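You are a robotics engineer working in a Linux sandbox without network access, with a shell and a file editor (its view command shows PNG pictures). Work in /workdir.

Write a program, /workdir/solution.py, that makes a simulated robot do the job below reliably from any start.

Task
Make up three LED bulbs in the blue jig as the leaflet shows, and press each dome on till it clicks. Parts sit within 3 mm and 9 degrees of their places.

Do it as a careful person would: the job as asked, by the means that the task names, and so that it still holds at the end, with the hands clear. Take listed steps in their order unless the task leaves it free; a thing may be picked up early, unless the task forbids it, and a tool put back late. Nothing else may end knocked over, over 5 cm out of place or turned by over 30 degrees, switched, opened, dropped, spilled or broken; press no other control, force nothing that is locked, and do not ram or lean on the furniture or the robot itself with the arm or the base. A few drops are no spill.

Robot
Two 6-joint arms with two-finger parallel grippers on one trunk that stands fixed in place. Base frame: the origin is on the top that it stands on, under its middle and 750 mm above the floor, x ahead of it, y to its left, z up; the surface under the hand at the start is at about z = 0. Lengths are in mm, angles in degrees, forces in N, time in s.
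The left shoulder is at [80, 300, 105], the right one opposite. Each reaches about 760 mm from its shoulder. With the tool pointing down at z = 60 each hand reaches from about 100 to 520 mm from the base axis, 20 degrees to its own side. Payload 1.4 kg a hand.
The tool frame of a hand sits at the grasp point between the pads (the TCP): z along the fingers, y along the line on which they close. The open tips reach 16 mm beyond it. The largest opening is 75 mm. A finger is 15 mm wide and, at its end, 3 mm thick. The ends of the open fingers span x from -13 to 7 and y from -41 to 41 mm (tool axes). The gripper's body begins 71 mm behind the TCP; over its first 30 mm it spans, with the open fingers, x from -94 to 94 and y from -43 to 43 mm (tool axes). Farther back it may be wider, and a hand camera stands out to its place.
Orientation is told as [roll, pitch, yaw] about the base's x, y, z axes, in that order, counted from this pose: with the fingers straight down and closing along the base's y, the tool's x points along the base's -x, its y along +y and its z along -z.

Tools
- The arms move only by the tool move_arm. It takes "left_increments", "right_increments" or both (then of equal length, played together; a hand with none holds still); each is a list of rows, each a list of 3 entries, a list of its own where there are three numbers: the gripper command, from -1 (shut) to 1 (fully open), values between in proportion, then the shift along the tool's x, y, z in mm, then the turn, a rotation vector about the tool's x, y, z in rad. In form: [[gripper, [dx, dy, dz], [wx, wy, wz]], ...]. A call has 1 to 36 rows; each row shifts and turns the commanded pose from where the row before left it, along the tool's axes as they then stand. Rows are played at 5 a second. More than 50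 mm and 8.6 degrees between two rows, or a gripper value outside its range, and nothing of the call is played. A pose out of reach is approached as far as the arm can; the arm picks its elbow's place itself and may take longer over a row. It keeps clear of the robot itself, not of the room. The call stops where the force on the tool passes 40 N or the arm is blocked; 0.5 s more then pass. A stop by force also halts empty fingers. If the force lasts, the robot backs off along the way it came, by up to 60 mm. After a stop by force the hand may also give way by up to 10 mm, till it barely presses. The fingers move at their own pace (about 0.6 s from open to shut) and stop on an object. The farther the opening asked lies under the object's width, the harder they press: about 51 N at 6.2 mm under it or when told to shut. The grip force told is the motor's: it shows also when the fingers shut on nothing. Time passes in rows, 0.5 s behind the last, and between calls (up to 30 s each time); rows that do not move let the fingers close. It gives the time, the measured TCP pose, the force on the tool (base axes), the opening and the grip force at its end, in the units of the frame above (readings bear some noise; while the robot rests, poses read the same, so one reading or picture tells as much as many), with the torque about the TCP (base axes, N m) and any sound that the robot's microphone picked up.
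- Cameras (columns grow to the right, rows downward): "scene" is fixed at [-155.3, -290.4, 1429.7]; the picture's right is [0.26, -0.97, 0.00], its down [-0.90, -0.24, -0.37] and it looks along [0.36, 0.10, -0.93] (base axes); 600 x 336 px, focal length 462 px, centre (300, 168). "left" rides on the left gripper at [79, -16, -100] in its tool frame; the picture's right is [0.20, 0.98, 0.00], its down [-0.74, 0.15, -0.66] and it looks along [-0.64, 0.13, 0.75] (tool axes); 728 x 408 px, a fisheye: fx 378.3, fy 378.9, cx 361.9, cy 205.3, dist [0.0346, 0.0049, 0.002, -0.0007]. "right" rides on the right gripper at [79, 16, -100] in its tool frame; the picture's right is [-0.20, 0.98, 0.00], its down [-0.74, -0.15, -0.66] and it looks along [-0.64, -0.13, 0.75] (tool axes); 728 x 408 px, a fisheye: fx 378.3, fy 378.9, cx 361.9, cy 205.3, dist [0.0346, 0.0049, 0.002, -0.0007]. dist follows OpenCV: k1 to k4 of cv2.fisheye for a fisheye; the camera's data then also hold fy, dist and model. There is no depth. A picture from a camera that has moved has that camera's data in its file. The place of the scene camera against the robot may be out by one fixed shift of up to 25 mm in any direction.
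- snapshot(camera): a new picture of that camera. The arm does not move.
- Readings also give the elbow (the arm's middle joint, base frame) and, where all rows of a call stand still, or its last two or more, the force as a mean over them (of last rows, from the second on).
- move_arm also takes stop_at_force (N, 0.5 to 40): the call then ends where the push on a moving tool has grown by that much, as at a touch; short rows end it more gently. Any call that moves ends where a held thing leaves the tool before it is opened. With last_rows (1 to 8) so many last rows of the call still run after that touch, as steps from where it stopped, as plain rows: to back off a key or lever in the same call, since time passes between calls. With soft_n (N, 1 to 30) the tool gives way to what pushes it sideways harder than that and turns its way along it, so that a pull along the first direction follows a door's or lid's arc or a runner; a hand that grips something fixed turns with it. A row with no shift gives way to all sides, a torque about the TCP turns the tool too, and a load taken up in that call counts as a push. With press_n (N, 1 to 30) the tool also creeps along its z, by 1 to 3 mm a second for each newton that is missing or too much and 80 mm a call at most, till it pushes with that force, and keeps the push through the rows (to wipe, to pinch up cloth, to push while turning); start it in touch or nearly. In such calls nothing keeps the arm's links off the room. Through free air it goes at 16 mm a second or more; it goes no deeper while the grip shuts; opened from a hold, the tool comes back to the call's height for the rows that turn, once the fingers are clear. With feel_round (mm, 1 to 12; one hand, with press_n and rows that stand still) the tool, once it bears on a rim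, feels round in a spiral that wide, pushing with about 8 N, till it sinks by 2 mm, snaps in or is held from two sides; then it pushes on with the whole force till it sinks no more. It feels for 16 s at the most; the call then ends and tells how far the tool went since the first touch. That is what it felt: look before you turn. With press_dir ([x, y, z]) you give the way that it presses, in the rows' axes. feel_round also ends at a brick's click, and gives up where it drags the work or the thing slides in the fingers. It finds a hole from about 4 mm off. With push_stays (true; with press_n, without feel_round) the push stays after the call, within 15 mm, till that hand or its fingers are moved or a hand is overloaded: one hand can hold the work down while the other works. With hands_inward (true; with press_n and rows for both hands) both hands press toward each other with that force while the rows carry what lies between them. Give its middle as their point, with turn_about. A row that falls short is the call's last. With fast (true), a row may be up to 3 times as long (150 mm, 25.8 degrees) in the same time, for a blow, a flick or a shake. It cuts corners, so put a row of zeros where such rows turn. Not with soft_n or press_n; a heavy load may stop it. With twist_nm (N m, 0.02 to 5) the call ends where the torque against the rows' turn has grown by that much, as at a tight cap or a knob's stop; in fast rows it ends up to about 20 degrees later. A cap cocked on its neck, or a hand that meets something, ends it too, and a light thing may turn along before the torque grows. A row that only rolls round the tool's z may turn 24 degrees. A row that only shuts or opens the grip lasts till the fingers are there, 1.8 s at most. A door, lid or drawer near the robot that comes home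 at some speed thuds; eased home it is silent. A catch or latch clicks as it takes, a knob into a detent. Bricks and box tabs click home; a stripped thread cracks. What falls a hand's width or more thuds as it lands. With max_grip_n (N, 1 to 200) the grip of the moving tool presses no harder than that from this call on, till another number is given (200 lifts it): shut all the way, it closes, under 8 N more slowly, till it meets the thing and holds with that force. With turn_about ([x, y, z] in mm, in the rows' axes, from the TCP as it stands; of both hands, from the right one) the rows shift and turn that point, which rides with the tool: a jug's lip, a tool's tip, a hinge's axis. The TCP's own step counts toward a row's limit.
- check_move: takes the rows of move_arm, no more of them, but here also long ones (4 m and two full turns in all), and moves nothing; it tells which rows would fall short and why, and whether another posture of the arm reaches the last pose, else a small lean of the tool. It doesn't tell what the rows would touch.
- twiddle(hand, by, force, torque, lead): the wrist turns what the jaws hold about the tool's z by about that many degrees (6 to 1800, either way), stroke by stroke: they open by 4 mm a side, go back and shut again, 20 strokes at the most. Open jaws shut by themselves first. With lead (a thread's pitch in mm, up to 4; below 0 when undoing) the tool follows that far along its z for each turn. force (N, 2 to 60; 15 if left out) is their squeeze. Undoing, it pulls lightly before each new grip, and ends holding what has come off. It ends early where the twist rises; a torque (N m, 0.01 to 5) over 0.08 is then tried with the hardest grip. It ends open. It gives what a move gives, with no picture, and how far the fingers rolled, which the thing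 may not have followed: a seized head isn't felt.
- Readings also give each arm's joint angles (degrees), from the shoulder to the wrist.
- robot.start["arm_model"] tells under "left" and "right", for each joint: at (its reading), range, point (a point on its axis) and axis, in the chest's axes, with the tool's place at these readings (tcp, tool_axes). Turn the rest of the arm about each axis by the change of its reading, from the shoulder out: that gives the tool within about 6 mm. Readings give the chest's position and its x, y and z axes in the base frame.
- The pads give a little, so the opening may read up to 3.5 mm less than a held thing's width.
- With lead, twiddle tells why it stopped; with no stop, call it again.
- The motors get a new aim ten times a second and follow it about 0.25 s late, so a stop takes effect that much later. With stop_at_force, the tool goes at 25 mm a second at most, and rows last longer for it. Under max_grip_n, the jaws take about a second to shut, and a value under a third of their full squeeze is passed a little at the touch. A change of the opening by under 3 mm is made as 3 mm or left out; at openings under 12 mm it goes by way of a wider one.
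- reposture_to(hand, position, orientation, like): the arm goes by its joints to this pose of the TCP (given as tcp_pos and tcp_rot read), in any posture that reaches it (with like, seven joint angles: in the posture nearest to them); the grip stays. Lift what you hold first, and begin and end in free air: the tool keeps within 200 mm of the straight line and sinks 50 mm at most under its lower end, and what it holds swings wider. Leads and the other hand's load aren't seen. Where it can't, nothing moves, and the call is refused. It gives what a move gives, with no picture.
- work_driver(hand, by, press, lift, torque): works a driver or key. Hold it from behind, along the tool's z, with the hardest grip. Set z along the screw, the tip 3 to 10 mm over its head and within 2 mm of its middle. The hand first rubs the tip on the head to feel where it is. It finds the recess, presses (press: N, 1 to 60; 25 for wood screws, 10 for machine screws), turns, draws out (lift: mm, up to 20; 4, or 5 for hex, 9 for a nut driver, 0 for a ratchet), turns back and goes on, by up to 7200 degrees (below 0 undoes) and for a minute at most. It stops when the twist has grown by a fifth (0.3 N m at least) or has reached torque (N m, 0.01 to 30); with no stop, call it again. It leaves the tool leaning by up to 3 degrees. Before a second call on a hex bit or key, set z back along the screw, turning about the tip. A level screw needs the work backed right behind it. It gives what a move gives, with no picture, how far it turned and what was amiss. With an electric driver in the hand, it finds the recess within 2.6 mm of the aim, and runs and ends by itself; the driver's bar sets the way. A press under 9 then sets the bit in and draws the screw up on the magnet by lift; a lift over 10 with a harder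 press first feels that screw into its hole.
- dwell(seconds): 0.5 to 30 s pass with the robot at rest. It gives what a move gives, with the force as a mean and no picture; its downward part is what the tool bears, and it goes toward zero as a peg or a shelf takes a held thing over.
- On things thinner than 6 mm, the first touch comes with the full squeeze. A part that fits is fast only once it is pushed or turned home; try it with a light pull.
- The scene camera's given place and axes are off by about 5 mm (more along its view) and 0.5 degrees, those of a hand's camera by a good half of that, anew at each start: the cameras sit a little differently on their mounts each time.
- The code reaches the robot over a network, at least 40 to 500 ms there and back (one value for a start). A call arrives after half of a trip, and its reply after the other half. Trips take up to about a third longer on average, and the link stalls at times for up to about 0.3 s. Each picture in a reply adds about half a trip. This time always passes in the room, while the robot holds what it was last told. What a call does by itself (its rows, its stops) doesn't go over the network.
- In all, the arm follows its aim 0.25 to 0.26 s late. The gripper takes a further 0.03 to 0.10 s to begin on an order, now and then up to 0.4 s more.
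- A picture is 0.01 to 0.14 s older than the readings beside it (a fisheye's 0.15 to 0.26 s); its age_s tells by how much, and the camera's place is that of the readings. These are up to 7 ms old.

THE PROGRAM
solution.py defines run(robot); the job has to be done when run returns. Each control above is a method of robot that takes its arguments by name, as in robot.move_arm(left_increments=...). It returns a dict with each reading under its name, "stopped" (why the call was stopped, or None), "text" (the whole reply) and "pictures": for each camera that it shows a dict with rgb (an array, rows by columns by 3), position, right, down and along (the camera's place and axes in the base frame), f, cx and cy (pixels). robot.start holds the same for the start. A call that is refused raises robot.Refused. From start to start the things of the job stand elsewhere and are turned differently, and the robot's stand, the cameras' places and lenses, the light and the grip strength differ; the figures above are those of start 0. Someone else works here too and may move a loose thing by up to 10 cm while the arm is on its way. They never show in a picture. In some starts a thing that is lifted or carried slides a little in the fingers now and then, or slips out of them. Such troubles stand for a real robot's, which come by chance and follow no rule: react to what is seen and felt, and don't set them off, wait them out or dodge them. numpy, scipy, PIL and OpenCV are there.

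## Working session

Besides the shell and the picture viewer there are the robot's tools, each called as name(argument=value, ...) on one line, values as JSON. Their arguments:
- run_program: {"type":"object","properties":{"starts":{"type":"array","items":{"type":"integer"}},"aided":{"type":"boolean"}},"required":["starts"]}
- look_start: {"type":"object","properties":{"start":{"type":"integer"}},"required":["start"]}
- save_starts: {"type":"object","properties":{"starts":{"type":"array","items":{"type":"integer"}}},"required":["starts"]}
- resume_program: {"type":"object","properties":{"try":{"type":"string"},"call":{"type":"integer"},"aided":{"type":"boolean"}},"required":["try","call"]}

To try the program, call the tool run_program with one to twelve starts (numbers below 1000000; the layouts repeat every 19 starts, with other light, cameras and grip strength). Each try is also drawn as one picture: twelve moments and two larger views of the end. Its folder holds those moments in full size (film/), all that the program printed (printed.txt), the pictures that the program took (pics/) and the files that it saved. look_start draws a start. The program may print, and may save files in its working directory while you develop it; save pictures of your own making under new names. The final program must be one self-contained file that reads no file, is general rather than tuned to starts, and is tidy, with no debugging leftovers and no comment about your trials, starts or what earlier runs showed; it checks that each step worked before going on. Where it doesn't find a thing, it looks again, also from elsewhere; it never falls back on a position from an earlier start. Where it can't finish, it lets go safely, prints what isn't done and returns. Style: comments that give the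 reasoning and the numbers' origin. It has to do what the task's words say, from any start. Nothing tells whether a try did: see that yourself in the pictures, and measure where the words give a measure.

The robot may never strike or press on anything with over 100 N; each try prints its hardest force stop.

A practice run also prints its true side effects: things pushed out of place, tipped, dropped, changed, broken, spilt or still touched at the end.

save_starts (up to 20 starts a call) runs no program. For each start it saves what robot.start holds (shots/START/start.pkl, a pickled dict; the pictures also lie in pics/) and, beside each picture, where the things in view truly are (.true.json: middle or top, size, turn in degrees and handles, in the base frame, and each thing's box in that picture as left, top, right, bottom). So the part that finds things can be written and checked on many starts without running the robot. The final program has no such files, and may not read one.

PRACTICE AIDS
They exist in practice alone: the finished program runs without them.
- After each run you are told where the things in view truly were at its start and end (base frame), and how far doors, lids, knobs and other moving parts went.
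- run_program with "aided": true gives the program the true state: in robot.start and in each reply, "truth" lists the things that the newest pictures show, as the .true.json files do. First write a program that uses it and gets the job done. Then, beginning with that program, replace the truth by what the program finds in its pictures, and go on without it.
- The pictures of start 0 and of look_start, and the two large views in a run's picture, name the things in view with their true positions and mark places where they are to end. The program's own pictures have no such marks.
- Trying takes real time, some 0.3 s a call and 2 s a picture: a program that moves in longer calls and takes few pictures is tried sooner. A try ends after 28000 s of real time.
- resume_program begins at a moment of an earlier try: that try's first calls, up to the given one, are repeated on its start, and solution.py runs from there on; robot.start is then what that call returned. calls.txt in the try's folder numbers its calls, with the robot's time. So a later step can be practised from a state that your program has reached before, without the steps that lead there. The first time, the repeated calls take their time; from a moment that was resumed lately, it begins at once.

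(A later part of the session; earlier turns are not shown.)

View /workdir/runs/046_start108/film.png

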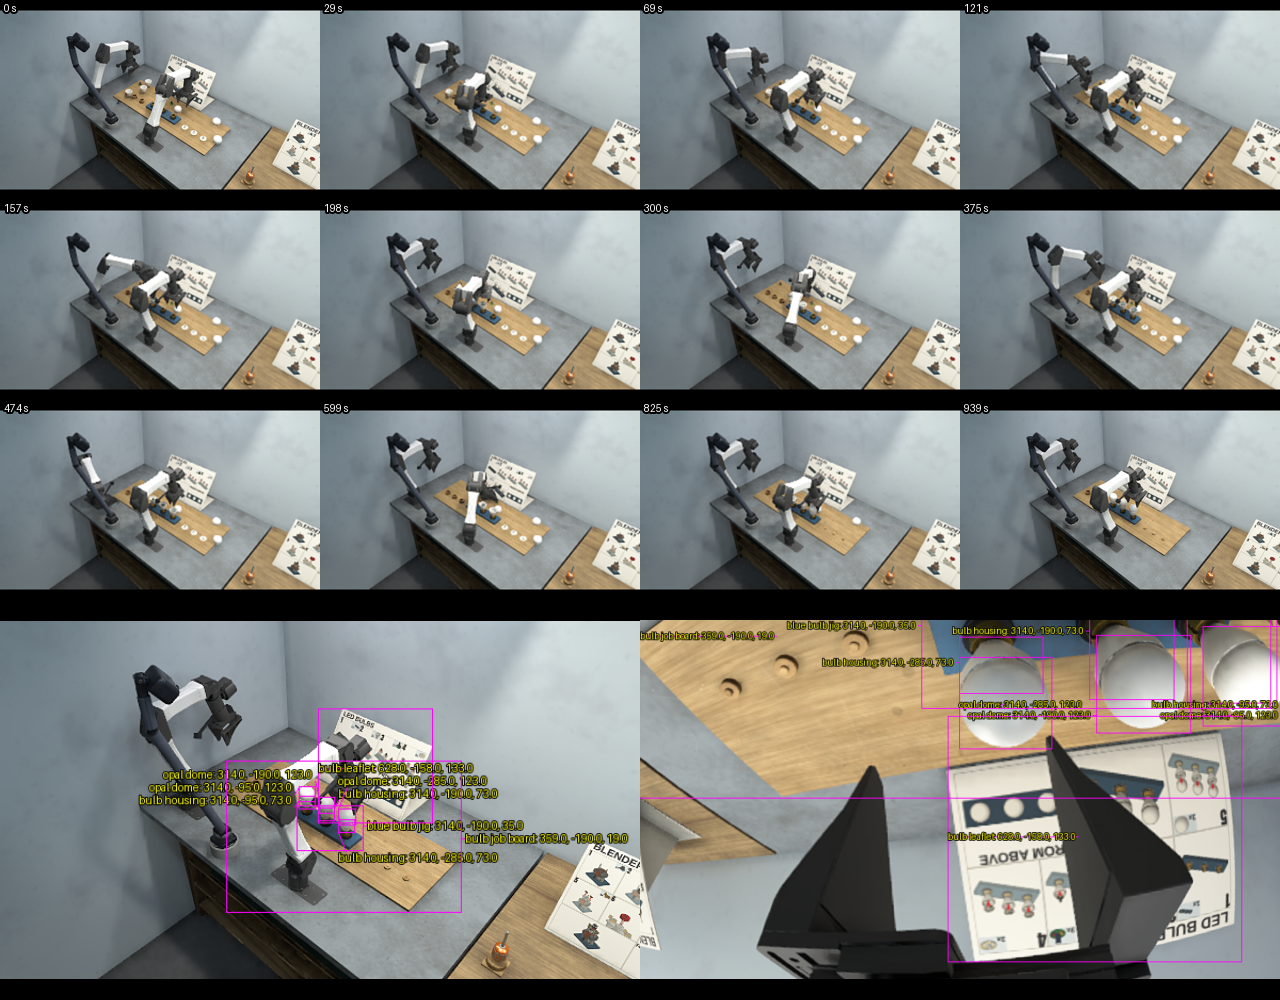

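```bash
cd /workdir && sed -n 140,232p solution.py && sed -n 990,1355p solution.py
```

```text
    elbow = shoulder + UPPER_ARM * along(b)
    fore = elbow + FOREARM * along(b + c - ELBOW_KINK)
    wrist = fore + WRIST_LINK * along(b + c + d)
    z = np.sin(e) * along(b + c + d) + s * np.cos(e) * side
    x0 = along(b + c + d + np.pi / 2)
    x = np.cos(f) * x0 + s * np.sin(f) * np.cross(z, x0)
    R = np.array([x, np.cross(z, x), z]).T
    return pose(R, wrist + R @ TCP_FROM_WRIST), np.array([shoulder, elbow, fore, wrist])


def forward(hand, q):
    return links(hand, q)[0]


def joints_for(hand, T):
    """Joint angles (elbow up) for a tool pose, whatever their ranges; None beyond the arm's length."""
    s = INWARD[hand]
    x, z = T[:3, 0], T[:3, 2]
    w = T[:3, 3] - T[:3, :3] @ TCP_FROM_WRIST - arm_base(hand)
    a = np.arctan2(w[1], w[0])
    out = np.array([np.cos(a), np.sin(a), 0.0])
    pitch = np.arctan2(z @ out, z[2]) % (2 * np.pi)
    e = np.arccos(np.clip(s * (z[1] * out[0] - z[0] * out[1]), -1, 1))
    r, h = w @ out - 20 - WRIST_LINK * np.sin(pitch), w[2] - WRIST_LINK * np.cos(pitch)
    cos = (r * r + h * h - UPPER_ARM ** 2 - FOREARM ** 2) / (2 * UPPER_ARM * FOREARM)
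    if abs(cos) > 1:
        return None
    bend = np.arccos(cos)
    b = np.arctan2(r, h) - np.arctan2(FOREARM * np.sin(bend), UPPER_ARM + FOREARM * cos)
    c = bend + ELBOW_KINK
    x0 = np.cos(pitch) * out - np.sin(pitch) * EZ
    f = s * np.arctan2(-x0 @ T[:3, 1], x0 @ x)
    return np.degrees([s * a, b, c, pitch - b - c, e, f])


def joint_room(q):
    """Degrees left to the nearest joint stop."""
    return -99.0 if q is None else float(np.min(np.minimum(q - JOINT_RANGE[:, 0], JOINT_RANGE[:, 1] - q)))


def read_pose(reply, hand):
    roll, pitch, yaw = reply[hand + "_tcp_rot"]
    return pose(turn(EZ, yaw) @ turn(EY, pitch) @ turn(EX, roll) @ FINGERS_DOWN, reply[hand + "_tcp_pos"])


# ----------------------------------------------------------------- cameras

BOARD_TOP = 12.0  # the wooden board's thickness

# A finger in slices, from the tip back: z, the x of its two edges, and its thickness (tool axes, mm).
FINGER = np.array([[13.5, -3, 6.5, 2], [-8, -23, 8.5, 5], [-30, -45, 14, 10], [-42, -62, 17, 13], [-56, -92, 21, 17],
                   [-68, -92, 21, 17]])


def finger_blocks(gap):
    """The fingers and their carriages as convex blocks of corners, in tool axes."""
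    slices = [[[x, side * (gap / 2 + t), z] for x in (x0, x1) for t in (0, thick)]
              for side in (1, -1) for z, x0, x1, thick in FINGER]
    blocks = [np.array(slices[k] + slices[k + 1]) for k in range(len(slices) - 1) if k != len(FINGER) - 1]
    return blocks + [np.array([[x, y, z] for x in (-94, 0) for y in (-45, 45) for z in (-57, -80)])]


class Calibration:
    """How one arm truly stands against its readings: joint offsets, the foot's pose and the camera's seat."""

    # What is expected before any picture, and how far off that may be (degrees and mm, in the order of `values`).
    # The spreads are those stated for the robot; the feet lean back by most of a degree, as measured on the board.
    EXPECTED = np.array([0, 0.4, 0.5, 0, 0, 0, 0, 0, -2, 0, -0.85, 0, 0, 0, 0, 0, 0, 0])
    SPREAD = np.array([1.5, 0.7, 0.7, 3, 3, 3, 1, 1.5, 2, 0.2, 0.4, 0.01, 2, 2, 4, 0.25, 0.25, 0.25])

    def __init__(self, hand, start):
        self.hand = hand
        self.given_mount = inverse(read_pose(start, hand)) @ camera_pose(start["pictures"][hand])
        self.set(self.EXPECTED.copy())

    def set(self, values):
        self.values = values
        self.foot = nudged(pose(p=arm_base(self.hand)), values[6:12]) @ pose(p=-arm_base(self.hand))
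        self.mount = self.given_mount @ nudged(pose(), values[12:])

    def tool(self, q):
        return self.foot @ forward(self.hand, q + self.values[:6])

    def joints(self, T):
        q = joints_for(self.hand, inverse(self.foot) @ T)
        return None if q is None else q - self.values[:6]


def camera_pose(picture):
    u, _, vt = np.linalg.svd(np.array([picture["right"], picture["down"], picture["along"]], float).T)
    return pose(u @ vt, picture["position"])


STIFFNESS = np.array([80.0, 80, 80, 10, 10, 10])            # N m per rad, from pressing the shut fingers on the board
FULL_GAP = 75.0
PINCH = np.array([1.5, 0.0, 9.0])  # the spot on the pads that meets a part's axis (tool axes)


class Mishap(Exception):
    """A step did not go as planned; the job looks again and tries anew."""


class Arm:
    """Moves one arm in true coordinates: calibration, friction and gear play are allowed for here."""

    def __init__(self, robot, hand):
        self.robot, self.hand = robot, hand
        self.calibration, self.correction = Calibration(hand, robot.start), pose()
        # The robot takes only steps, so its command is known only by reckoning; `doubt` is how little that is trusted.
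        self.q = self.command = joints_for(hand, read_pose(robot.start, hand))
        self.doubt, self.play = 0.8, np.zeros(6)
        self.opening, self.held, self.partner, self.clicked = FULL_GAP, None, None, False
        self.read(robot.start)

    def read(self, reply):
        q = joints_for(self.hand, read_pose(reply, self.hand))
        q = self.q if q is None else q
        self.play = np.clip(self.play - (q - self.q), -GEAR_PLAY, GEAR_PLAY)
        self.q, self.gap = q, reply[self.hand + "_finger_gap"]
        self.listen(reply)

    def listen(self, reply):
        self.clicked |= any(word in str(reply.get("heard", "")) for word in ("snap", "click"))

    def tool_at(self, q):
        return self.correction @ self.calibration.tool(q)

    @property
    def tool(self):
        return self.tool_at(self.q + self.play)

    def slopes(self, q, point):
        """How a point that rides on the tool moves with each joint, in mm per degree."""
        return np.array([apply(self.tool_at(q + 0.01 * e), point) - apply(self.tool_at(q), point) for e in np.eye(6)]).T / 0.01

    def joints(self, T):
        """Joint angles for a pose; if the wrist would come to its stops, the fingertips still get there."""
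        q = self.calibration.joints(inverse(self.correction) @ T)
        if joint_room(q) >= 1.5:
            return q
        q = np.clip(self.command if q is None else q, JOINT_RANGE[:, 0] + 1.5, JOINT_RANGE[:, 1] - 1.5)
        for _ in range(5):
            short = apply(T, PINCH) - apply(self.tool_at(q), PINCH)
            q = q + np.r_[np.clip(np.linalg.solve(self.slopes(q, PINCH)[:, :3], short), -8, 8), 0, 0, 0]
        if joint_room(q) < -1 or np.linalg.norm(short) > 1:
            raise Mishap("out of reach")
        return q

    def send(self, commands, **options):
        """Plays commanded joint angles, one a row."""
        rows, at = [], forward(self.hand, self.command)
        commands = np.clip(commands, JOINT_RANGE[:, 0], JOINT_RANGE[:, 1])
        for q in commands:
            goal = forward(self.hand, q)
            distance, degrees = apart(at, goal)
            parts = int(max(distance / 48, degrees / 8.3)) + 1
            for T in [blend(at, goal, k / parts) for k in range(1, parts + 1)]:
                step, at = inverse(at) @ T, T
                rows.append([2 * self.opening / FULL_GAP - 1, step[:3, 3].tolist(), rotvec(step[:3, :3]).tolist()])
        for first in range(0, len(rows), 36):
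            try:
                reply = self.robot.move_arm(**{self.hand + "_increments": rows[first:first + 36]}, **options)
                self.read(reply)
                trouble = reply["stopped"] or next((key for key in reply if "out of reach" in key), None)
            except self.robot.Refused as refusal:
                trouble = str(refusal)
            if trouble:  # the command then lies somewhere within friction's reach of the readings
                self.command, self.doubt = self.q, 1.0
                raise Mishap(trouble)
        self.command = commands[-1]

    def ease(self, poses, pace=3.0, vigour=1.0, touching=False):
        """Straight through these tool poses at about `pace` mm a row, trembling."""
        path, at = [], self.tool_at(self.command)
        for T in poses:
            distance, degrees = apart(at, T)
            count = int(max(distance, 2 * degrees) / pace) + 1
            path, at = path + [self.joints(blend(at, T, k / count)) for k in range(1, count + 1)], T
        sizes = np.r_[np.full(len(path), vigour), np.linspace(vigour, 0.3, 6)[1:], 0]
        self.send(np.array(path + path[-1:] * 6) + np.outer(sizes * (-1) ** np.arange(len(sizes)), TREMOR))
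        self.play = np.zeros(6)
        if not touching:  # in free air the joints have come to rest on the true command
            self.command = self.command + self.doubt * np.clip(self.q - self.command, -1.5 * self.doubt, 1.5 * self.doubt)
            self.doubt = max(0.6 * self.doubt, 0.4)

    def reach(self, T, within, tries=6):
        """Eases the fingertips to T, again and more briskly till they are about `within` so many mm; returns the miss."""
        for k in range(tries):
            self.ease([T], pace=5.0, vigour=1 + 0.15 * min(k, 3))
            miss = np.linalg.norm(apply(self.tool, PINCH) - apply(T, PINCH))
            if miss < within * (1 + 0.15 * k):
                break
            self.doubt = max(self.doubt, min(miss / 6, 1.0))
        return miss

    def press(self, force, point):
        """Presses straight down at a point on the tool: each joint is led by what its share of the load bends it."""
        levers = -np.degrees(self.slopes(self.q, point)[2]) / 1000
        self.send(np.linspace(self.command, self.q + np.degrees(force * levers / STIFFNESS), 4)[[1, 2, 3, 3]])

    def swing(self, stations, pace=35.0):
        """Through these joint angles by even turns of all joints, starting and ending gently."""
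        self.correction, self.doubt = pose(), max(self.doubt, 0.6)
        stations = np.array([self.command] + list(stations))
        poses = [forward(self.hand, q) for q in stations]
        lengths = [max(apart(A, B)[0], 5 * apart(A, B)[1], 5 * abs(b - a).max(), 1e-3)
                   for A, B, a, b in zip(poses, poses[1:], stations, stations[1:])]
        along = np.r_[0, np.cumsum(lengths)]
        speeds = np.r_[0.3, 0.7, np.ones(int(along[-1] / pace)), 0.7, 0.3, 0]
        self.send(np.array([np.interp(np.cumsum(speeds) / speeds.sum() * along[-1], along, q) for q in stations.T]).T)

    def grip(self, opening, force=200.0):
        """Opens or shuts. Moving fingers shake loose a joint that is about to slip, so all are first put at ease."""
        self.send([self.q])
        self.opening = opening
        self.send([self.command] * 2, max_grip_n=force)

    def look(self, board_grain=None):
        reply = self.robot.snapshot(camera=self.hand)
        picture = reply["pictures"][self.hand]
        self.listen(reply)
        # The camera's given place is a second reading of the joints, with noise of its own.
        again = joints_for(self.hand, camera_pose(picture) @ inverse(self.calibration.given_mount))
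        view = View(picture, self.calibration, (self.q if again is None else (self.q + again) / 2) + self.play, self.gap)
        if board_grain is not None:
            localise(view, board_grain)
            self.correction = view.T @ inverse(self.calibration.tool(self.q + self.play) @ self.calibration.mount)
        return view


# ------------------------------------------------------------------ planning

FINGER_BALLS = 204  # so many of the hand's balls, the first ones, are points on the fingers


def hand_balls(hand, gap):
    """The hand as balls (x, y, z, radius) in tool axes; all but the fingers have some millimetres to spare."""
    balls = []
    for z in (13.5, 9, 4, -2, -8, -15, -22, -30, -42, -52):
        x0, x1, thick = (np.interp(-z, -FINGER[:, 0], FINGER[:, k]) for k in (1, 2, 3))
        for x in np.linspace(x0, x1, 3 if z > 0 else 6):
            balls += [(x, side * (gap / 2 + t), z, 0) for side in (1, -1) for t in (0, thick)]
    balls += [(x, y, -73, 20) for x in np.linspace(-80, 7, 5) for y in (-40, -14, 14, 40)]  # the fingers' carriage
    balls += [(-44, 0, z, 38) for z in (-105, -135, -166)]                                  # the motor
    balls += [(88, 17 * INWARD[hand], -110, 27), (55, 10 * INWARD[hand], -135, 18), (20, 0, -150, 18)]  # the camera on its stalk
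    return np.array(balls, float)


def link_balls(arm, q):
    """The links from the elbow to the wrist as balls in the room."""
    _, elbow, fore, wrist = apply(arm.calibration.foot, links(arm.hand, q + arm.calibration.values[:6])[1])
    return np.c_[np.r_[np.linspace(elbow, fore, 6), [(fore + wrist) / 2, wrist]], np.full(8, 46.0)]


def placed(T, balls):
    return np.c_[apply(T, balls[:, :3]), balls[:, 3]]


def rod_distance(points, a, b):
    t = np.clip((points - a) @ (b - a) / np.dot(b - a, b - a), 0, 1)
    return np.linalg.norm(points - a - t[..., None] * (b - a), axis=-1)


# Degrees by which a swing may turn the shoulder, which lifts the hand, the elbow, which takes it out from the arm's base,
# and the base, which takes it in from the wall.
LIFTS = [np.array([*turns, 0, 0, 0]) for turns in ((0, 0, 0), (0, -6, 0), (0, -13, 0), (0, -22, 0), (0, -34, 0), (0, 0, -18),
                                                   (0, -8, -30), (15, -10, 0), (30, -16, 0))]
ROUTE_MARGIN = 22.0  # mm that a swing should keep from everything


class Room:
    """What one arm has to keep clear of. `shunned` are tool poses at which something went wrong before."""

    def __init__(self, bench, things, arm, other_q, surcharge=0.0, shunned=()):
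        self.bench, self.things, self.arm, self.surcharge, self.shunned = bench, things, arm, surcharge, shunned
        other, T = arm.partner, arm.partner.calibration.tool(other_q)
        self.other = np.r_[link_balls(other, other_q), placed(T, hand_balls(other.hand, FULL_GAP)[FINGER_BALLS:])]
        self.other_tcp = T[:3, 3]

    def gaps(self, balls, things):
        """For each set of balls, the least gap to these things."""
        points, least = balls[..., :3], np.full(balls.shape[:-1], 50.0)
        for thing in things:
            near = np.sum((points - thing.middle) ** 2, -1) < 110 ** 2
            least[near] = np.minimum(least[near], thing.distance(points[near]) - balls[near][:, 3])
        return least.min(-1)

    def clearance(self, path, gap, load=None, met=()):
        """For joint angles along a path: the gap to the ground and the things `met` on purpose, and the gap to all else."""
        arm, own = self.arm, hand_balls(self.arm.hand, gap)
        if load is not None:
            own = np.r_[own, np.c_[load, np.zeros(len(load))]]
        balls = np.array([np.r_[placed(arm.calibration.tool(q), own), link_balls(arm, q)] for q in path])
        points, radii = balls[..., :3], balls[..., 3]
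        close = np.minimum((self.bench.distance(points) - radii).min(-1), self.gaps(balls, met))
        rest = np.minimum(self.bench.bounds(points), np.linalg.norm(points[..., :2], axis=-1) - 60)  # the trunk's mast
        for hand in HANDS:
            rest = np.minimum(rest, rod_distance(points, arm_base(hand) * [1, 1, 0], arm_base(hand)) - 70)
        rest = np.minimum(rest, np.linalg.norm(points - self.other_tcp, axis=-1) - 50) - radii
        coarse = balls[:, FINGER_BALLS:]
        for k, q in enumerate(path):  # the hand against its own upper arm
            shoulder, elbow = links(arm.hand, q)[1][:2]
            rest[k, :-8] = np.minimum(rest[k, :-8], rod_distance(points[k, :-8], shoulder, elbow) - 48 - radii[k, :-8])
        to_other = np.linalg.norm(coarse[..., None, :3] - self.other[:, :3], axis=-1) - coarse[..., 3:] - self.other[:, 3]
        rest = np.minimum(rest.min(-1), to_other.min((1, 2)) - 10)
        return close, np.minimum(rest, self.gaps(balls, [thing for thing in self.things if thing not in met]))

    def route(self, goal, gap, load=None, cruise=0.0):
        """A swing to these joint angles, over things and above the height `cruise`: the mm it has to spare, and its stations."""
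        start, best = self.arm.q, (-np.inf, None)
        tips = np.r_[hand_balls(self.arm.hand, gap)[:12, :3], np.zeros((0, 3)) if load is None else load]
        ends = [self.arm.calibration.tool(q)[:3, 3] for q in (start, goal)]
        at_ends = np.minimum(*self.clearance([start, goal], gap, load))
        for up, down in sorted(product(LIFTS, repeat=2), key=lambda pair: np.abs(pair).sum()):
            stations = [start, start + up, goal + down, goal]
            path = np.vstack([np.linspace(a, b, int(abs(b - a).max() / 2.5) + 2)[1:] for a, b in zip(stations, stations[1:])])
            if min(map(joint_room, path)) < min(0.5, joint_room(start)):
                continue
            # The arm cuts corners and trails, so the margin grows with the distance from either end.
            tools = np.array([self.arm.calibration.tool(q) for q in path])
            away = np.linalg.norm(tools[:, None, :3, 3] - ends, axis=-1)
            margin = np.minimum((at_ends - 2 + 0.3 * away).min(1), ROUTE_MARGIN)
            slack = np.min(np.minimum(*self.clearance(path, gap, load)) - margin)
            lowest_point = (tools[:, 2, :3] @ tips.T).min(1) + tools[:, 2, 3]
            slack = min(slack, max(np.min(lowest_point - np.minimum(0.7 * away.min(1), cruise)) / 5, -5))
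            if slack > best[0]:
                best = (slack, stations[1:])
            if slack >= 0:
                break
        return best


class Grip:
    """How a kind of part is held and put in."""

    def __init__(self, heights, force, seat, entry, ledge=None):
        self.heights, self.force = heights, force  # mm up its axis: the usual place, then those for a part that has fallen over
        self.seat = seat    # mm of its origin above the holder's when it is home
        self.entry = entry  # mm above that at which it first can touch
        self.ledge = ledge  # and at which its rim passes the edge of a step that has no chamfer


GRIPS = {HOUSING: Grip((56.0, 15.0), 35.0, 8.0, 18.0),       # by the short cylinder under its rim, or by its cap
         DRIVER: Grip((18.0, 22.0, 0.6), 28.0, 48.0, 26.0),  # by its post, above the small components, or by its rim
         PLATE: Grip((9.3, 1.0), 35.0, 61.0, 14.3, 7.5),     # by its boss, the tips just off the LEDs, or by its rim
         DOME: Grip((16.0, 18.2), 40.0, 68.0, 6.0, 6.0)}     # by its equator, firmly enough to be pressed home in this hold
BACK_OFF = 42.0  # mm from the grasp at which the open tips are clear of any part
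HEADINGS = range(0, 360, 15)
PAD = np.array([[x, 0, z] for z in np.arange(-50, 14.0)  # points on a finger's inner face
                for x in np.arange(*(np.interp(-z, -FINGER[:, 0], FINGER[:, k]) for k in (1, 2)))])


class Grasp:
    """A hold `height` mm up a part's axis, the fingers leaning against that axis by `lean` and opened `spare` mm too wide."""

    def __init__(self, shape, height, lean, spare):
        self.shape, self.height, self.lean = shape, height, lean
        radii = np.arange(0, shape.radius + 1, 0.2)
        near = np.stack(np.broadcast_arrays(radii[:, None], 0.0, height + np.array([-1.0, 0.0, 5.0])), -1)
        self.width = 2 * radii[(shape.distance(near) < 0.2).any(1)].max()
        self.opening = min(self.width + spare, FULL_GAP)
        # The fingers widen toward the hand, so at some leans they would shut on a wider piece of the part instead.
        self.sound = shape.distance(apply(self.tool(pose(), 0), PAD + (self.width / 2 + 1.5) * EY)).min() > 0.4

    def tool(self, T, heading):
        """The tool's pose on a part at T."""
        return T @ tool_pose(self.height * EZ, heading, self.lean) @ pose(p=-PINCH)


def backed_off(T, by=BACK_OFF):
    """The tool drawn back between its own axis and the vertical."""
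    return shifted(T, by * unit(EZ - T[:3, 2]))


def strain(q):
    """A cost for working at these joint angles, infinite near a joint's stop or with the elbow nearly straight."""
    if joint_room(q) < 3 or q[2] < 32:
        return np.inf
    return max(0, 15 - joint_room(q)) * 0.5 + max(0, abs(q[2] - 102) - 42) * 0.3 + abs(q[5]) * 0.03 + abs(q[4] - 90) * 0.05


def visit_cost(room, grasp, T, lift, met):
    """Cost of coming to a grasp at T and leaving it, one way with the part lifted by `lift`; infinite if it would touch."""
    if T[2, 2] > -0.45 or abs(T[2, 1]) > 0.45:
        return np.inf
    path = []
    for way in (T, backed_off(T), shifted(T, lift * EZ), backed_off(T, BACK_OFF / 2)):
        path.append(room.arm.calibration.joints(way))
        if strain(path[-1]) == np.inf:
            return np.inf
    close, rest = room.clearance(path, grasp.opening, met=met)
    failures = sum(distance < 25 and degrees < 20 for distance, degrees in (apart(T, other) for other in room.shunned))
    if min(close[[0, 1, 3]]) < 0.8 or rest.min() < 1 or failures > 1:
        return np.inf
    return max(map(strain, path)) + max(0, 16 - rest.min()) + max(0, 2 - close[0]) + 8 * failures


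class Goal:
    """Where a part is to go: its pose, about whose z it may be turned unless `keyed`, and what it meets there."""

    def __init__(self, T, lift=15.0, met=(), keyed=False, tilts=(0,), cost=0.0):
        self.T, self.lift, self.met, self.keyed, self.tilts, self.cost = T, lift, met, keyed, tilts, cost

    def poses(self, shape):
        """Each allowed pose as (heading of the tool on the part, the part's pose)."""
        for heading, tilt in product(HEADINGS, self.tilts):
            R = turn(level(heading + 90), tilt)
            yield heading, self.T @ pose(R, lowest(shape, R) * EZ - shape.height / 2 * R[:, 2] * [1, 1, 0])


class Transfer:
    """One arm takes a part with a grasp at the tool pose `take`, and sets it down with the tool at `put`."""

    def __init__(self, cost, arm, part, grasp, take, put, goal):
        self.cost, self.arm, self.part, self.grasp, self.take, self.put, self.goal = cost, arm, part, grasp, take, put, goal
        self.part_at = put @ inverse(take) @ part.T


def best_transfer(rooms, part, goals):
    """The cheapest way to bring a part to one of these goals in one grasp, or None."""
    fallen, best = part.tilt > 50, None
    # At a lean of 10 to 15 degrees the fingertips are right under the wrist, so a push does not make them skid.
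    # Beyond 30 the seat is also out of the camera's sight.
    leans = range(-160, 170, 10) if fallen else range(-10, 40, 10) if goals[0].met else range(-40, 70, 10)
    leans = sorted(leans, key=lambda lean: abs(lean - 16))
    # Headings count from the way the part leans, unless its pins set them.
    frame = part.T if part.tilt < 5 or goals[0].keyed else part.T @ pose(turn(EZ, bearing(part.T[2, :3])))
    touched = [part] + [thing for thing in rooms[0].things if thing.distance(apply(part.T, part.shape.skin)).min() < 2.5]
    heights = GRIPS[part.shape].heights[:None if fallen else 1]
    for spare, height, lean, room in product((18, 9), heights, leans, rooms):  # the narrower opening is for tight places
        cost = (8 * heights.index(height) if fallen else 0.15 * abs(lean - 16)) + 1.5 * (18 - spare) + room.surcharge
        grasp = Grasp(part.shape, height, lean, spare)
        if not grasp.sound or best and cost > best.cost:
            continue
        takes = {h: visit_cost(room, grasp, grasp.tool(frame, h), 15.0, touched) for h in HEADINGS}
        for goal in goals:
            if cost + goal.cost + min(takes.values()) >= (best.cost if best else np.inf):
                continue
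            for heading, T in goal.poses(part.shape):
                h = min((heading, (heading + 180) % 360) if goal.keyed else HEADINGS, key=takes.get)
                total = cost + goal.cost + takes[h] + 0.1 * angle(T[:3, 2], EZ) * (T[2, 2] > 0.5)
                if total < (best.cost if best else np.inf):
                    total += visit_cost(room, grasp, grasp.tool(T, heading), goal.lift, [*goal.met, part])
                    if total < (best.cost if best else np.inf):
                        best = Transfer(total, room.arm, part, grasp, grasp.tool(frame, h), grasp.tool(T, heading), goal)
    return best


# ----------------------------------------------------------------- the scene

# First looks, as (x, y inward from the arm's own base, z, heading inward, lean): between them they cover the bench
# from both sides, turn every joint for the calibration, and stay well above the tallest part (78 mm).
SURVEY = [(330, 0, 150, 0, 8), (210, -10, 140, -5, 0), (240, 0, 140, 80, 0), (330, 50, 130, 60, 12), (240, 110, 140, -75, 0),
          (190, 170, 140, 30, 3), (250, 260, 150, 50, 7), (340, 230, 160, 20, 15), (370, 190, 135, -40, 14),
          (300, 150, 125, 10, 25), (370, 40, 150, -65, 12)]
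SURVEY_RIGHT_END = [(350, -180, 150, -20, 10), (230, -220, 140, -50, 3), (240, -130, 140, 60, 0)]  # on the left is a wall


class Scene:
```

```bash
cd /workdir && ls runs/046_start108/film && sed -n 200,262p runs/046_start108/calls.txt | tr '\n' ';' && cat dev/build.sh && for n in 242 249 257 265 267; do cat runs/046_start108/pics/${n}_left.json | cut -c1-170; echo; done
```

```text
00_0s.png
01_29s.png
02_69s.png
03_121s.png
04_157s.png
05_198s.png
06_300s.png
07_375s.png
08_474s.png
09_599s.png
10_825s.png
11_939s.png
200 451.6 s move_arm;201 452.8 s move_arm;202 456.2 s move_arm;203 456.3 s snapshot;204 464.7 s move_arm;205 473.9 s move_arm;206 474.0 s snapshot;207 475.1 s move_arm;208 475.9 s move_arm;209 477.1 s move_arm;210 478.1 s move_arm;211 510.5 s move_arm;212 510.6 s snapshot;213 514.1 s move_arm;214 516.1 s move_arm;215 518.1 s move_arm;216 518.9 s move_arm;217 520.6 s move_arm;218 523.2 s move_arm;219 531.1 s move_arm;220 531.2 s snapshot;221 533.6 s move_arm;222 535.5 s move_arm;223 538.1 s move_arm;224 538.9 s move_arm;225 540.1 s move_arm;226 543.5 s move_arm;227 543.6 s snapshot;228 550.3 s move_arm;229 550.4 s snapshot;230 554.8 s move_arm;231 557.6 s move_arm;232 557.7 s snapshot;233 568.9 s move_arm;234 569.0 s snapshot;235 572.5 s move_arm;236 574.5 s move_arm;237 576.5 s move_arm;238 578.5 s move_arm;239 579.3 s move_arm;240 581.1 s move_arm;241 583.6 s move_arm;242 591.6 s move_arm;243 591.7 s snapshot;244 594.0 s move_arm;245 596.0 s move_arm;246 598.4 s move_arm;247 599.2 s move_arm;248 600.4 s move_arm;249 603.8 s move_arm;250 603.9 s snapshot;251 609.3 s move_arm;252 609.4 s snapshot;253 613.0 s move_arm;254 613.1 s snapshot;255 615.6 s move_arm;256 615.6 s snapshot;257 619.2 s move_arm;258 621.4 s move_arm;259 622.2 s move_arm;260 624.0 s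 move_arm;261 626.6 s move_arm;262 629.8 s move_arm;#!/bin/bash
# build.sh: final file; build.sh dev: with hooks; build.sh RUN CALL: with hooks, resuming at a checkpoint
cd /workdir
if [ -z "$1" ]; then cat src/*.py | grep -v '^ *\(note\|checkpoint\)(' > solution.py
else cat src/*.py dev/hooks.py > solution.py
  if [ -n "$2" ]; then echo "RESUME=('$1',$2)" >> solution.py; fi
  if [ -n "$3" ]; then cat $3 >> solution.py; fi
fi
python3 -c "import ast;ast.parse(open('/workdir/solution.py').read())"; wc -l solution.py
{"position": [153.6, 178.8, 179.9], "right": [0.2525, -0.9498, 0.1848], "down": [-0.9607, -0.2234, 0.1645], "along": [-0.1149, -0.2191, -0.9689], "f": 378.3, "cx": 361.9,

{"position": [220.8, 150.0, 183.1], "right": [0.3737, -0.9187, -0.1275], "down": [-0.8353, -0.3931, 0.3844], "along": [-0.4033, -0.0372, -0.9143], "f": 378.3, "cx": 361.9

{"position": [296.2, -111.9, 171.6], "right": [0.2713, -0.9572, 0.1003], "down": [-0.8471, -0.188, 0.4971], "along": [-0.457, -0.2199, -0.8619], "f": 378.3, "cx": 361.9, 

{"position": [292.4, -111.6, 188.1], "right": [0.2783, -0.9561, 0.0916], "down": [-0.8482, -0.1999, 0.4905], "along": [-0.4507, -0.2142, -0.8666], "f": 378.3, "cx": 361.9

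{"position": [142.8, -34.9, 190.7], "right": [0.704, 0.7032, -0.0986], "down": [0.4446, -0.3284, 0.8334], "along": [0.5537, -0.6306, -0.5438], "f": 378.3, "cx": 361.9, "c
```

```bash
cd /workdir && sed -n 1355,1864p solution.py
```

```text
class Scene:
    """What stands where, and how the arms get about and look at it."""

    def __init__(self, robot):
        self.arms = [Arm(robot, hand) for hand in HANDS]
        self.arms[0].partner, self.arms[1].partner = self.arms[::-1]
        self.loose = []
        self.bulbs = []    # for each holder a list: the holder and the parts that are seated in it
        self.views = []    # the pictures taken since anything last moved
        self.shunned = []  # tool poses at which something went wrong
        self.grain = self.bench = self.last_seen = None

    def things(self, but=None):
        return [thing for thing in self.bench.stands + self.loose + sum(self.bulbs, []) if thing is not but]

    def missing(self, shape):
        return len(self.bulbs) - sum(thing.shape is shape for thing in self.things())

    def lose(self, part):
        self.loose.remove(part)
        self.views, self.last_seen = self.views[-3:], part.middle

    # ---- moving about

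    def parked(self, arm):
        return arm.calibration.joints(tool_pose([260, -310 * INWARD[arm.hand], 200], 0, 18))

    def at_rest(self, arm):
        return abs(arm.q - self.parked(arm)).max() < 3

    def rooms(self, but=None):
        """Each arm's room while the other is parked; changing arms costs a little."""
        return [Room(self.bench, self.things(but), arm, self.parked(arm.partner), 2.0 * self.at_rest(arm), self.shunned)
                for arm in self.arms]

    def route(self, arm, q, other_q):
        load = None if arm.held is None else apply(arm.held.T, arm.held.shape.skin)
        # Any loose part may have been moved, so the way leads above the tallest of them wherever it stood.
        cruise = BOARD_TOP + 10 + max([part.shape.height for part in self.loose], default=0)
        return Room(self.bench, self.things(), arm, other_q).route(q, max(arm.gap, arm.opening), load, cruise)

    def swing(self, arm, q):
        spare, stations = self.route(arm, q, arm.partner.q)
        if spare < -ROUTE_MARGIN:
            raise Mishap("no free way")
        arm.swing(stations)

    def park(self, arm):
        if not self.at_rest(arm):
            self.swing(arm, self.parked(arm))

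    def travel(self, arm, T):
        self.park(arm.partner)
        self.swing(arm, arm.joints(T))

    # ---- looking

    def look(self, arm):
        self.views = self.views[-39:] + [arm.look(self.grain)]
        return self.views[-1]

    def watch(self, point, distance=100.0, earlier=(), best_lean=20):
        """A list with one picture of a point `distance` beyond the fingers, from a new side; empty if it is out of sight."""
        sides = [view.eye - point for view in earlier if view.shows(point)]
        others, choices = [thing for thing in self.things() if thing.distance(point) > 2], []
        for room, heading, lean, back in product(self.rooms(), range(0, 360, 30), (0, 15, 30, 45), (0, 40, 100)):
            # 25 degrees off the tool's axis, the point shows midway between the fingertips and the picture's edge.
            eye = room.arm.calibration.mount[:3, 3]
            T = tool_pose(point, heading, lean) @ pose(p=[0.47 * (distance + back - eye[2]) - eye[0], 0, -distance - back])
            q, eye = room.arm.calibration.joints(T), apply(T, eye)
            if T[2, 3] > 105 and strain(q) < np.inf:
                # The nearer an earlier view was, the less a second one from its side would add.
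                sameness = max([(70 - abs(wrap(bearing(eye - point) - bearing(side)))) * 70 / np.linalg.norm(side)
                                for side in sides] + [0])
                hidden = any(thing.hides(point[None], eye)[0] for thing in others)
                cost = strain(q) + 2 * room.surcharge + 0.2 * abs(lean - best_lean) + 0.1 * back + sameness + 15 * hidden
                choices.append((cost + 30 * any(np.linalg.norm(point + side - eye) < 30 for side in sides), room, q))
        for _, room, q in sorted(choices, key=lambda choice: choice[0]):
            arm = room.arm
            if np.min(room.clearance([q], arm.gap)) > 15 and self.route(arm, q, self.parked(arm.partner))[0] > -10:
                self.park(arm.partner)
                self.swing(arm, q)
                return [self.look(arm)]
        return []

    def survey(self, higher):
        """Calibrates the arms and finds the jig and the parts."""
        for arm in self.arms[::-1]:
            s = INWARD[arm.hand]
            for x, y, z, heading, lean in SURVEY_RIGHT_END * (s > 0) + SURVEY:
                arm.swing([arm.calibration.joints(tool_pose([x, s * (y - 300), z + higher], s * heading, lean + higher / 3))])
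                self.look(arm)
            arm.swing([self.parked(arm)])
        calibrate(self.views, [arm.calibration for arm in self.arms])
        self.bench = find_bench(self.views)
        if self.bench is None:
            raise Mishap("the jig was not found")
        self.bulbs, self.last_seen = [[holder] for holder in self.bench.holders], self.bench.T[:3, 3]
        self.grain = merged_grain(self.views)
        for tilt, shape in sorted(((tilt, shape) for shape in PARTS for tilt in RESTS[shape]), key=lambda pair: pair[0]):
            if self.missing(shape):
                found = search(shape, self.views, self.bench, self.bench.places(), self.things(), tilt)
                self.loose += found[:self.missing(shape)]

    def confirm(self, part):
        """Looks at a loose part from two more sides and measures it anew; if it isn't really there, it counts as lost."""
        views = self.watch(part.middle)
        views += self.watch(part.middle, earlier=views)
        sure, seen = settle(Thing(part.shape, part.T), views, self.bench, self.things(part))
        if sure > BORNE_OUT:
            part.T, part.views = seen.T, part.views + views
        else:
            self.lose(part)
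        return sure > BORNE_OUT

    def spot(self, shape, near, radius, expected=()):
        """Searches the present views round a place for one missing part; tells whether a closer look bears it out."""
        around = self.bench.places()
        around = around[np.linalg.norm(around[:, :2] - near[:2], axis=1) < radius]
        # What fell may have pushed its neighbours aside, so it may reach into their old places.
        found = [part for tilt in RESTS[shape]
                 for part in search(shape, self.views, self.bench, around, self.things(), tilt, give=12.0)]
        found.sort(key=lambda part: 0.15 * (part.tilt > 50) - part.sure)  # standing is likelier
        for part in found[:3] + list(expected):
            self.loose.append(part)
            if self.confirm(part):
                return True
        return False

    def seek(self, shape):
        """Finds one missing part, looking first round the place where one was lost and then all over the bench."""
        near = self.last_seen
        tour = apply(self.bench.T, grid((-130, 10, 150), np.arange(-490, 500, 140)))
        tour = sorted(tour, key=lambda place: np.linalg.norm(place - near))
        for place in [near] + [near + 75 * level(a) for a in range(0, 360, 120)] + tour:
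            place = place * [1, 1, 0] + (BOARD_TOP + 10) * EZ
            if self.bench.bounds(place) > 0 and self.watch(place, 130.0, self.views[-2:], 0) and self.spot(shape, place, 150):
                return True
        return False

    def inspect(self, shape, seat, views):
        """Looks for a part on or just above its seat, from more sides if need be. Returns it (or None) and whether it is home."""
        for looks_left in (2, 1, 0):
            rated = []
            for share in (0, 0.3, 0.6, 1):
                part = Thing(shape, shifted(seat.T, share * GRIPS[shape].entry * EZ))
                fit(part, views, [1.5, 1.5, 2, 3, 3, 0], seat.met)
                rated.append((seated_belief(part, views, seat.met) - 0.05 * (share > 0), part))
            sure, part = max(rated, key=lambda pair: pair[0])
            there = sure > 0.4  # seated parts rate 0.45 to 0.85, empty seats 0.35 at most
            off = np.linalg.norm(part.middle - Thing(shape, seat.T).middle)
            if (there and off < 3.5 and part.tilt < 7) or not looks_left:
                break
            views = views + self.watch(part.middle, 70.0, views)
        part.views = views
        return part if there else None, there and off < 3.5 and part.tilt < 7

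    def find_pins(self, housing):
        """Turns the housing's frame so that its x runs through the pins; tells whether they were seen."""
        for looks_left in range(4, -1, -1):
            degrees, lead = pin_bearing(housing, housing.views, self.things(housing))
            if lead > 0.2 or not looks_left:
                break
            housing.views = housing.views + self.watch(housing.at(5), 100.0, housing.views, 30)
        housing.T = housing.T @ pose(turn(EZ, degrees))
        return lead > 0.12  # wrong directions lead by 0.1 at most


# ------------------------------------------------------------------- the job

ARRIVAL = 15.0  # mm above the first possible touch at which a part arrives from a swing
HOVER = 6.0     # and at which it is lined up
STEP = 8.0      # mm by which the command runs ahead of a sinking part; blocked, that makes a push of about 4 N
HOME = 3.0      # mm within which a part counts as down on its seat; the lowest ledge that it can catch on is 6 mm up
PINS_UP = 11.0  # mm above home at which a housing's pins rest on the holder if they miss the slots
# Where a part is aimed, in mm outward and sideways from its seat. The fits have about 1 mm of play. A hand that is blocked
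# skids outward, which helps a part in only if it touches on the inner side. Each round of three aims has a new picture.
AIMS = (((-1.1, 0), (-2.2, -0.6), (-0.4, 0.6)), ((-1.4, 0), (-1.4, -1.4), (-1.4, 1.4)),
        ((-0.5, 0), (1.0, -2.0), (1.0, 2.0)), ((-1.1, 0), (-2.5, -2.0), (-2.5, 2.0)))
TWISTS = (6, 6, 6, -12, -12, -6, -6)  # steps in degrees by which a housing feels for the slots, which forgive about 4


class Carry:
    """One arm carries out one transfer."""

    def __init__(self, scene, plan):
        self.scene, self.plan, self.arm, self.shape = scene, plan, plan.arm, plan.part.shape
        self.grip, self.returning = GRIPS[self.shape], False
        self.engaged = False  # from going down to the part till letting go of it

    def part(self):
        """The held part as it stands in the room."""
        return Thing(self.shape, self.arm.tool @ self.arm.held.T)

    def tool_for(self, T):
        return T @ inverse(self.arm.held.T)

    def height(self, home):
        return self.part().T[2, 3] - home[2, 3]

    def holding(self):
        return self.arm.held is not None and abs(self.arm.gap - self.plan.grasp.width + 1) < 4

    def take(self):
        scene, arm, part = self.scene, self.arm, self.plan.part
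        arm.opening = self.plan.grasp.opening
        scene.travel(arm, backed_off(self.plan.take))
        view, seen = scene.look(arm), Thing(self.shape, part.T)
        fit(seen, [view], [2, 2, 0.5, 1, 1, 1], scene.things(part))
        sure = belief(seen, [view], scene.things(part))
        if sure < 0.45:
            scene.confirm(part)
            raise Mishap("the %s is not where it was" % self.shape.name)
        T, self.engaged = seen.T @ inverse(part.T) @ self.plan.take, True
        arm.ease([backed_off(T, 4)], pace=5.0)
        if arm.reach(T, within=1.6) > 4:
            raise Mishap("the fingers met something")
        arm.grip(0, self.grip.force)
        scene.lose(part)
        scene.views = []
        # The fingers push the part to the middle between them.
        T = inverse(arm.tool) @ seen.T
        arm.held = Thing(self.shape, shifted(T, -apply(T, self.plan.grasp.height * EZ)[1] * EY))
        if not self.holding():
            raise Mishap("the fingers missed the %s" % self.shape.name)
        arm.ease([shifted(arm.tool, 18 * EZ)], pace=5.0)

    def study(self, others=()):
        """Takes a picture and measures how the part sits in the fingers, where it may have slid or swung."""
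        arm = self.arm
        view, axes = arm.look(self.scene.grain), arm.tool[:3, :3]
        if not self.holding():
            raise Mishap("the %s slipped out" % self.shape.name)
        part = self.part()
        fit(part, [view], [0.6, 0.4, 0.6, 0.3, 0.3 if self.shape is DOME else 0.8, 0.3], others, (4, 3, 2, 1.5), axes)
        # One picture tells little about distance, so it has to favour another hold clearly.
        rated = [(max(edge_belief(part, [view], others) + 0.14, 0.45), part)]
        for slide, swing in product((0, 4, 8, 12, 16), (0, -12, 12)):
            if slide > 8 and max(sure for sure, _ in rated) > 0.65:
                break
            part = Thing(self.shape, shifted(turned(self.part().T, turn(axes[:, 1], swing), apply(arm.tool, PINCH)), -slide * EZ))
            fit(part, [view], [2.5, 0.5, 2.5, 0.3, 6, 0.3], others, axes=axes)
            rated.append((edge_belief(part, [view], others), part))
        part = max(rated, key=lambda pair: pair[0])[1]
        arm.held.T = inverse(arm.tool) @ part.T
        return view

    def move_over(self, T, height, touching=True):
        self.arm.ease([self.tool_for(shifted(T, height * EZ))], pace=2.5, touching=touching)

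    def dip(self, T, outward):
        """Like a lid: dips the outer edge into the step, slides it up to the wall, which centres it, and levels the part."""
        def askew(out, height, tilt=6):  # 6 degrees lower the edge by a good 2 mm
            return self.tool_for(pose(turn(level(outward + 90), tilt) @ T[:3, :3], T[:3, 3] + out * level(outward) + height * EZ))

        ledge = self.grip.ledge
        down = [askew(0, self.grip.entry + 4), askew(0, ledge + 4), askew(-2, ledge + 3.5), askew(-2, ledge + 0.5)]
        self.arm.ease(down, 1.5, touching=True)
        if self.height(T) < ledge + 4:
            self.arm.ease([askew(5, ledge + 0.5)] * 2 + [askew(5, ledge - 1.5, 5), askew(3, 0, 0)], 1.0, touching=True)

    def lower(self, home, aims):
        """Lowers the part step by step, at the next aim if it meets something; tells whether it got home."""
        outward, twists, pinned = bearing(home[:3, 3] - arm_base(self.arm.hand)), list(TWISTS), self.shape is HOUSING
        for k, (out, aside) in enumerate(aims):
            # Rubbing would only drag the housing along, since it rocks in its holder. So the part is lifted off between tries.
            offset = out * level(outward) + aside * level(outward + 90)
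            if k:
                self.move_over(shifted(home, offset), self.height(home) + 5.5, touching=False)
            if self.grip.ledge:
                self.dip(shifted(home, offset), outward)
            for _ in range(20):
                before = self.height(home)
                aim = max(before - STEP, 0)
                self.move_over(shifted(home, offset), aim)
                height = self.height(home)
                if height > self.grip.entry + 5 and height - aim > HOME or apart(home, self.part().T)[0] > height + 8:
                    return False  # it does not sit in the fingers as was thought
                if height < (PINS_UP / 2 if pinned else HOME):
                    self.move_over(shifted(home, offset), -3)
                    return True
                in_holder = pinned and height < PINS_UP + 3
                if height - aim < HOME or in_holder and before - height > 1.2:  # a cap binds a little in its holder, yet sinks
                    continue
                if not in_holder or height < PINS_UP - 3.5:
                    break
                if not twists:
                    raise Mishap("the pins did not find the slots")
                home = home @ pose(turn(EZ, twists.pop(0)))
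        return False

    def let_go(self):
        """Opens the fingers and draws them clear; a hand that never got hold of the part goes back the way it came."""
        arm = self.arm
        arm.grip(min(max(self.plan.grasp.opening, arm.gap + 8), FULL_GAP))  # wider if it caught the part elsewhere
        clear = backed_off(self.plan.take if arm.held is None else arm.tool)
        arm.held, self.engaged = None, False
        arm.ease([clear], pace=6.0)

    def set_down(self, T):
        """Puts the part down on the bench at T and finds where it has come to rest."""
        scene, arm = self.scene, self.arm
        scene.travel(arm, self.tool_for(shifted(T, ARRIVAL * EZ)))
        self.study()
        arm.reach(self.tool_for(shifted(T, HOVER * EZ)), within=3.0, tries=2)
        self.move_over(T, -1.5)
        scene.last_seen = self.part().middle
        self.let_go()
        scene.look(arm)
        scene.spot(self.shape, scene.last_seen, 50, [Thing(self.shape, T)])

    def put_back(self):
        """Returns the part to where it was; at a second try with the hand as it took it, which is sure to be within reach."""
        T = self.plan.take @ self.arm.held.T if self.returning else self.plan.part.T
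        self.returning, floor = True, self.plan.part.T[2, 3] - lowest(self.shape, self.plan.part.T[:3, :3])
        self.set_down(pose(T[:3, :3], [*T[:2, 3], floor + lowest(self.shape, T[:3, :3])]))

    def line_up(self, home, nest):
        """Brings the part just above its seat, measuring both in the same picture; returns the seat's pose."""
        view = self.study([nest])
        fit(nest, [view], [1, 1, 0, 0, 0, 0], [self.part()], reaches=(4, 3, 2, 1.5))
        home = pose(home[:3, :3], [*nest.T[:2, 3], home[2, 3]])
        self.arm.reach(self.tool_for(shifted(home, (self.grip.entry + HOVER) * EZ)), within=2.5, tries=3)
        return home

    def press_home(self):
        """Presses the dome ever harder till it clicks; a push fit takes up to about 25 N."""
        arm = self.arm
        for _ in range(3):
            start = arm.tool
            for force in range(5, 36, 3):
                # Gear play lets the reading sink by up to 12 mm; more means that the dome slides through the fingers.
                if arm.clicked or start[2, 3] - arm.tool[2, 3] > 14:
                    break
                arm.press(force, arm.held.at(0))
            arm.press(0, arm.held.at(0))
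            if arm.clicked:
                return
            # Let go, it settles square on its seat.
            arm.grip(FULL_GAP)
            arm.reach(start, within=2.0)
            arm.grip(0, self.grip.force)

    def insert(self):
        """Puts the part into its bulb and lets go of it."""
        arm, home, bulb = self.arm, self.plan.part_at, self.plan.goal.met
        nest, above = Thing(bulb[:2][-1].shape, bulb[:2][-1].T), self.grip.entry + ARRIVAL
        self.scene.travel(arm, self.tool_for(shifted(home, above * EZ)))
        arm.clicked = False
        for aims in AIMS:
            home = self.line_up(home, nest)
            if self.lower(home, aims):
                break
            self.move_over(home, above)
        else:
            raise Mishap("the %s did not go in" % self.shape.name)
        if self.shape is DOME:
            self.press_home()
        self.let_go()


class Job:
    def __init__(self, robot):
        self.scene, self.carry = Scene(robot), None
        self.vain_searches = dict.fromkeys(PARTS, 0)

    def seats(self, shape):
        """A goal for each holder that is ready for this kind of part. The holders' slots run along the jig."""
        grip, R = GRIPS[shape], self.scene.bench.T[:3, :3] @ turn(EZ, 90)
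        return [Goal(pose(R, bulb[0].at(grip.seat)), grip.entry + ARRIVAL, bulb, keyed=shape is HOUSING)
                for bulb in self.scene.bulbs if len(bulb) == PARTS.index(shape) + 1]

    def free_spots(self, part):
        """Poses on the bare board with room for the hand, nearest the jig first."""
        bench = self.scene.bench
        spots = apply(bench.T, grid(np.arange(-75, 170, 40), np.arange(-400, 401, 50), BOARD_TOP))
        room = np.min([thing.distance(spots + 8 * EZ) for thing in self.scene.things(part)], 0)
        elsewhere = np.linalg.norm(spots - part.middle, axis=1) > 50 * (part.tilt < 6)
        spots = spots[(room > 50) & (bench.distance(spots + 60 * EZ) > 45) & elsewhere]
        return [pose(p=spot) for spot in sorted(spots, key=lambda spot: np.linalg.norm(spot - bench.T[:3, 3]))]

    def detour(self, part, seats):
        """A transfer to a place on the board from which the part can go on: upright if that is possible, else lying."""
        shape, rooms, spots = part.shape, self.scene.rooms(), self.free_spots(part)
        tilts = (0,) if shape is HOUSING or part.tilt < 50 else (0, 20, -20, 40, -40)  # from there a flat part drops upright
        upright = []
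        for T in spots:
            onward = best_transfer(self.scene.rooms(part), Thing(shape, T), [Goal(goal.T, goal.lift, goal.met) for goal in seats])
            if onward:
                upright.append(Goal(T, tilts=tilts, cost=onward.cost))
            if len(upright) == 12:
                break
        plan = best_transfer(rooms, part, upright) if upright else None
        if plan or not upright or part.tilt < 50 or shape in (PLATE, DOME):  # these two do not stay on their sides
            return plan
        on_side = RESTS[shape][1]
        lying = [Goal(T, tilts=(on_side, -on_side), cost=0.01 * apart(T, upright[0].T)[0]) for T in spots]
        best, least = None, np.inf
        while lying and least > 20:  # costs under 20 are those of easy grasps
            plan = best_transfer(rooms, part, lying)
            if not plan or plan.cost > least:
                break
            lying.remove(plan.goal)
            onward = best_transfer(self.scene.rooms(part), Thing(shape, plan.part_at), upright)
            if onward and max(plan.cost, onward.cost) < least:
                best, least = plan, max(plan.cost, onward.cost)
        return best

    def direct(self, part, seats):
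        """A transfer straight to one of the seats."""
        ready = part.tilt < 6 and (part.shape is not HOUSING or self.scene.find_pins(part))
        return best_transfer(self.scene.rooms(), part, seats) if ready else None

    def next_transfer(self, shape):
        scene, seats = self.scene, self.seats(shape)
        # Far parts go first: only one arm reaches them, and they should get the holder on that side.
        parts = sorted((part for part in scene.loose if part.shape is shape), key=lambda part: -abs(part.middle[1]))
        # Before them goes what lies beside a holder, where the next part seated would hem it in.
        urgent = [part for part in parts
                  if part.tilt > 50 and any(np.linalg.norm(part.middle - seat.T[:3, 3]) < 110 for seat in seats)]
        for way, candidates in ((self.detour, urgent), (self.direct, parts), (self.detour, parts)):
            for part in candidates:
                plan = way(part, seats)
                if plan:
                    return plan
        scene.shunned.clear()
        for part in parts:
            scene.confirm(part)
        raise Mishap("no %s within reach" % shape.name)

    def take_stock(self, shape, seat, views, fastened):
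        """Counts a part as seated if the pictures show it so, as loose if they show it askew; tells whether they show it."""
        part, home = self.scene.inspect(shape, seat, views)
        if home and fastened:
            seat.met.append(part if shape is HOUSING else Thing(shape, seat.T))
        elif part:
            self.scene.loose.append(part)
        return part is not None

    def find_lost(self, shape):
        """Looks for all that is missing of the parts still to come, since the hand could run into them."""
        scene = self.scene
        for seat in self.seats(shape):
            if scene.missing(shape) and np.linalg.norm(seat.T[:2, 3] - scene.last_seen[:2]) < 70:
                self.take_stock(shape, seat, scene.watch(seat.T[:3, 3], 90.0), fastened=shape is not DOME)
        for kind in PARTS[PARTS.index(shape):]:
            needed = kind is shape and not any(part.shape is shape for part in scene.loose)
            while scene.missing(kind) and self.vain_searches[kind] < 1 + 2 * needed:
                self.vain_searches[kind] += not scene.seek(kind)

    def advance(self, shape):
        """Brings one part of this kind a step nearer to its seat."""
        self.find_lost(shape)
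        if not self.seats(shape):
            return
        plan = self.next_transfer(shape)
        self.carry = Carry(self.scene, plan)
        self.carry.take()
        if plan.goal.met:
            self.carry.insert()
            self.scene.last_seen = plan.part_at[:3, 3]
            self.take_stock(shape, plan.goal, [self.scene.look(plan.arm)], fastened=shape is not DOME or plan.arm.clicked)
        else:
            self.carry.set_down(plan.part_at)
        self.carry = None

    def recover(self):
        """After a mishap: puts back what is still held, and leaves the hand empty and clear."""
        if self.carry is None:
            return
        carry, arm = self.carry, self.carry.arm
        self.scene.shunned += [carry.plan.take, carry.plan.put]
        if arm.held is not None:
            self.scene.last_seen = carry.part().middle
        if carry.holding() and not carry.returning:
            arm.ease([shifted(arm.tool, 25 * EZ)], pace=5.0)
        if carry.holding():
            carry.put_back()
        elif carry.engaged:
            carry.let_go()
        self.carry = None

    def attempt(self, step, *arguments):
        try:
            self.recover()
            step(*arguments)
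        except Mishap as mishap:
            print("Setback:", mishap)

    def work(self):
        scene = self.scene
        for higher in (0, 15, 30):
            if scene.bench is None:
                self.attempt(scene.survey, higher)
        if scene.bench is None:
            print("Not done: no bulb was made.")
            return
        for shape in PARTS:
            for _ in range(15):
                if self.seats(shape):
                    self.attempt(self.advance, shape)
        for arm in 2 * scene.arms:
            self.attempt(scene.park, arm)
        for name, bulb in zip(("left", "middle", "right"), scene.bulbs):
            if len(bulb) <= len(PARTS):
                print("Not done: the %s bulb lacks its %s." % (name, ", ".join(shape.name for shape in PARTS[len(bulb) - 1:])))


def run(robot):
    Job(robot).work()
```

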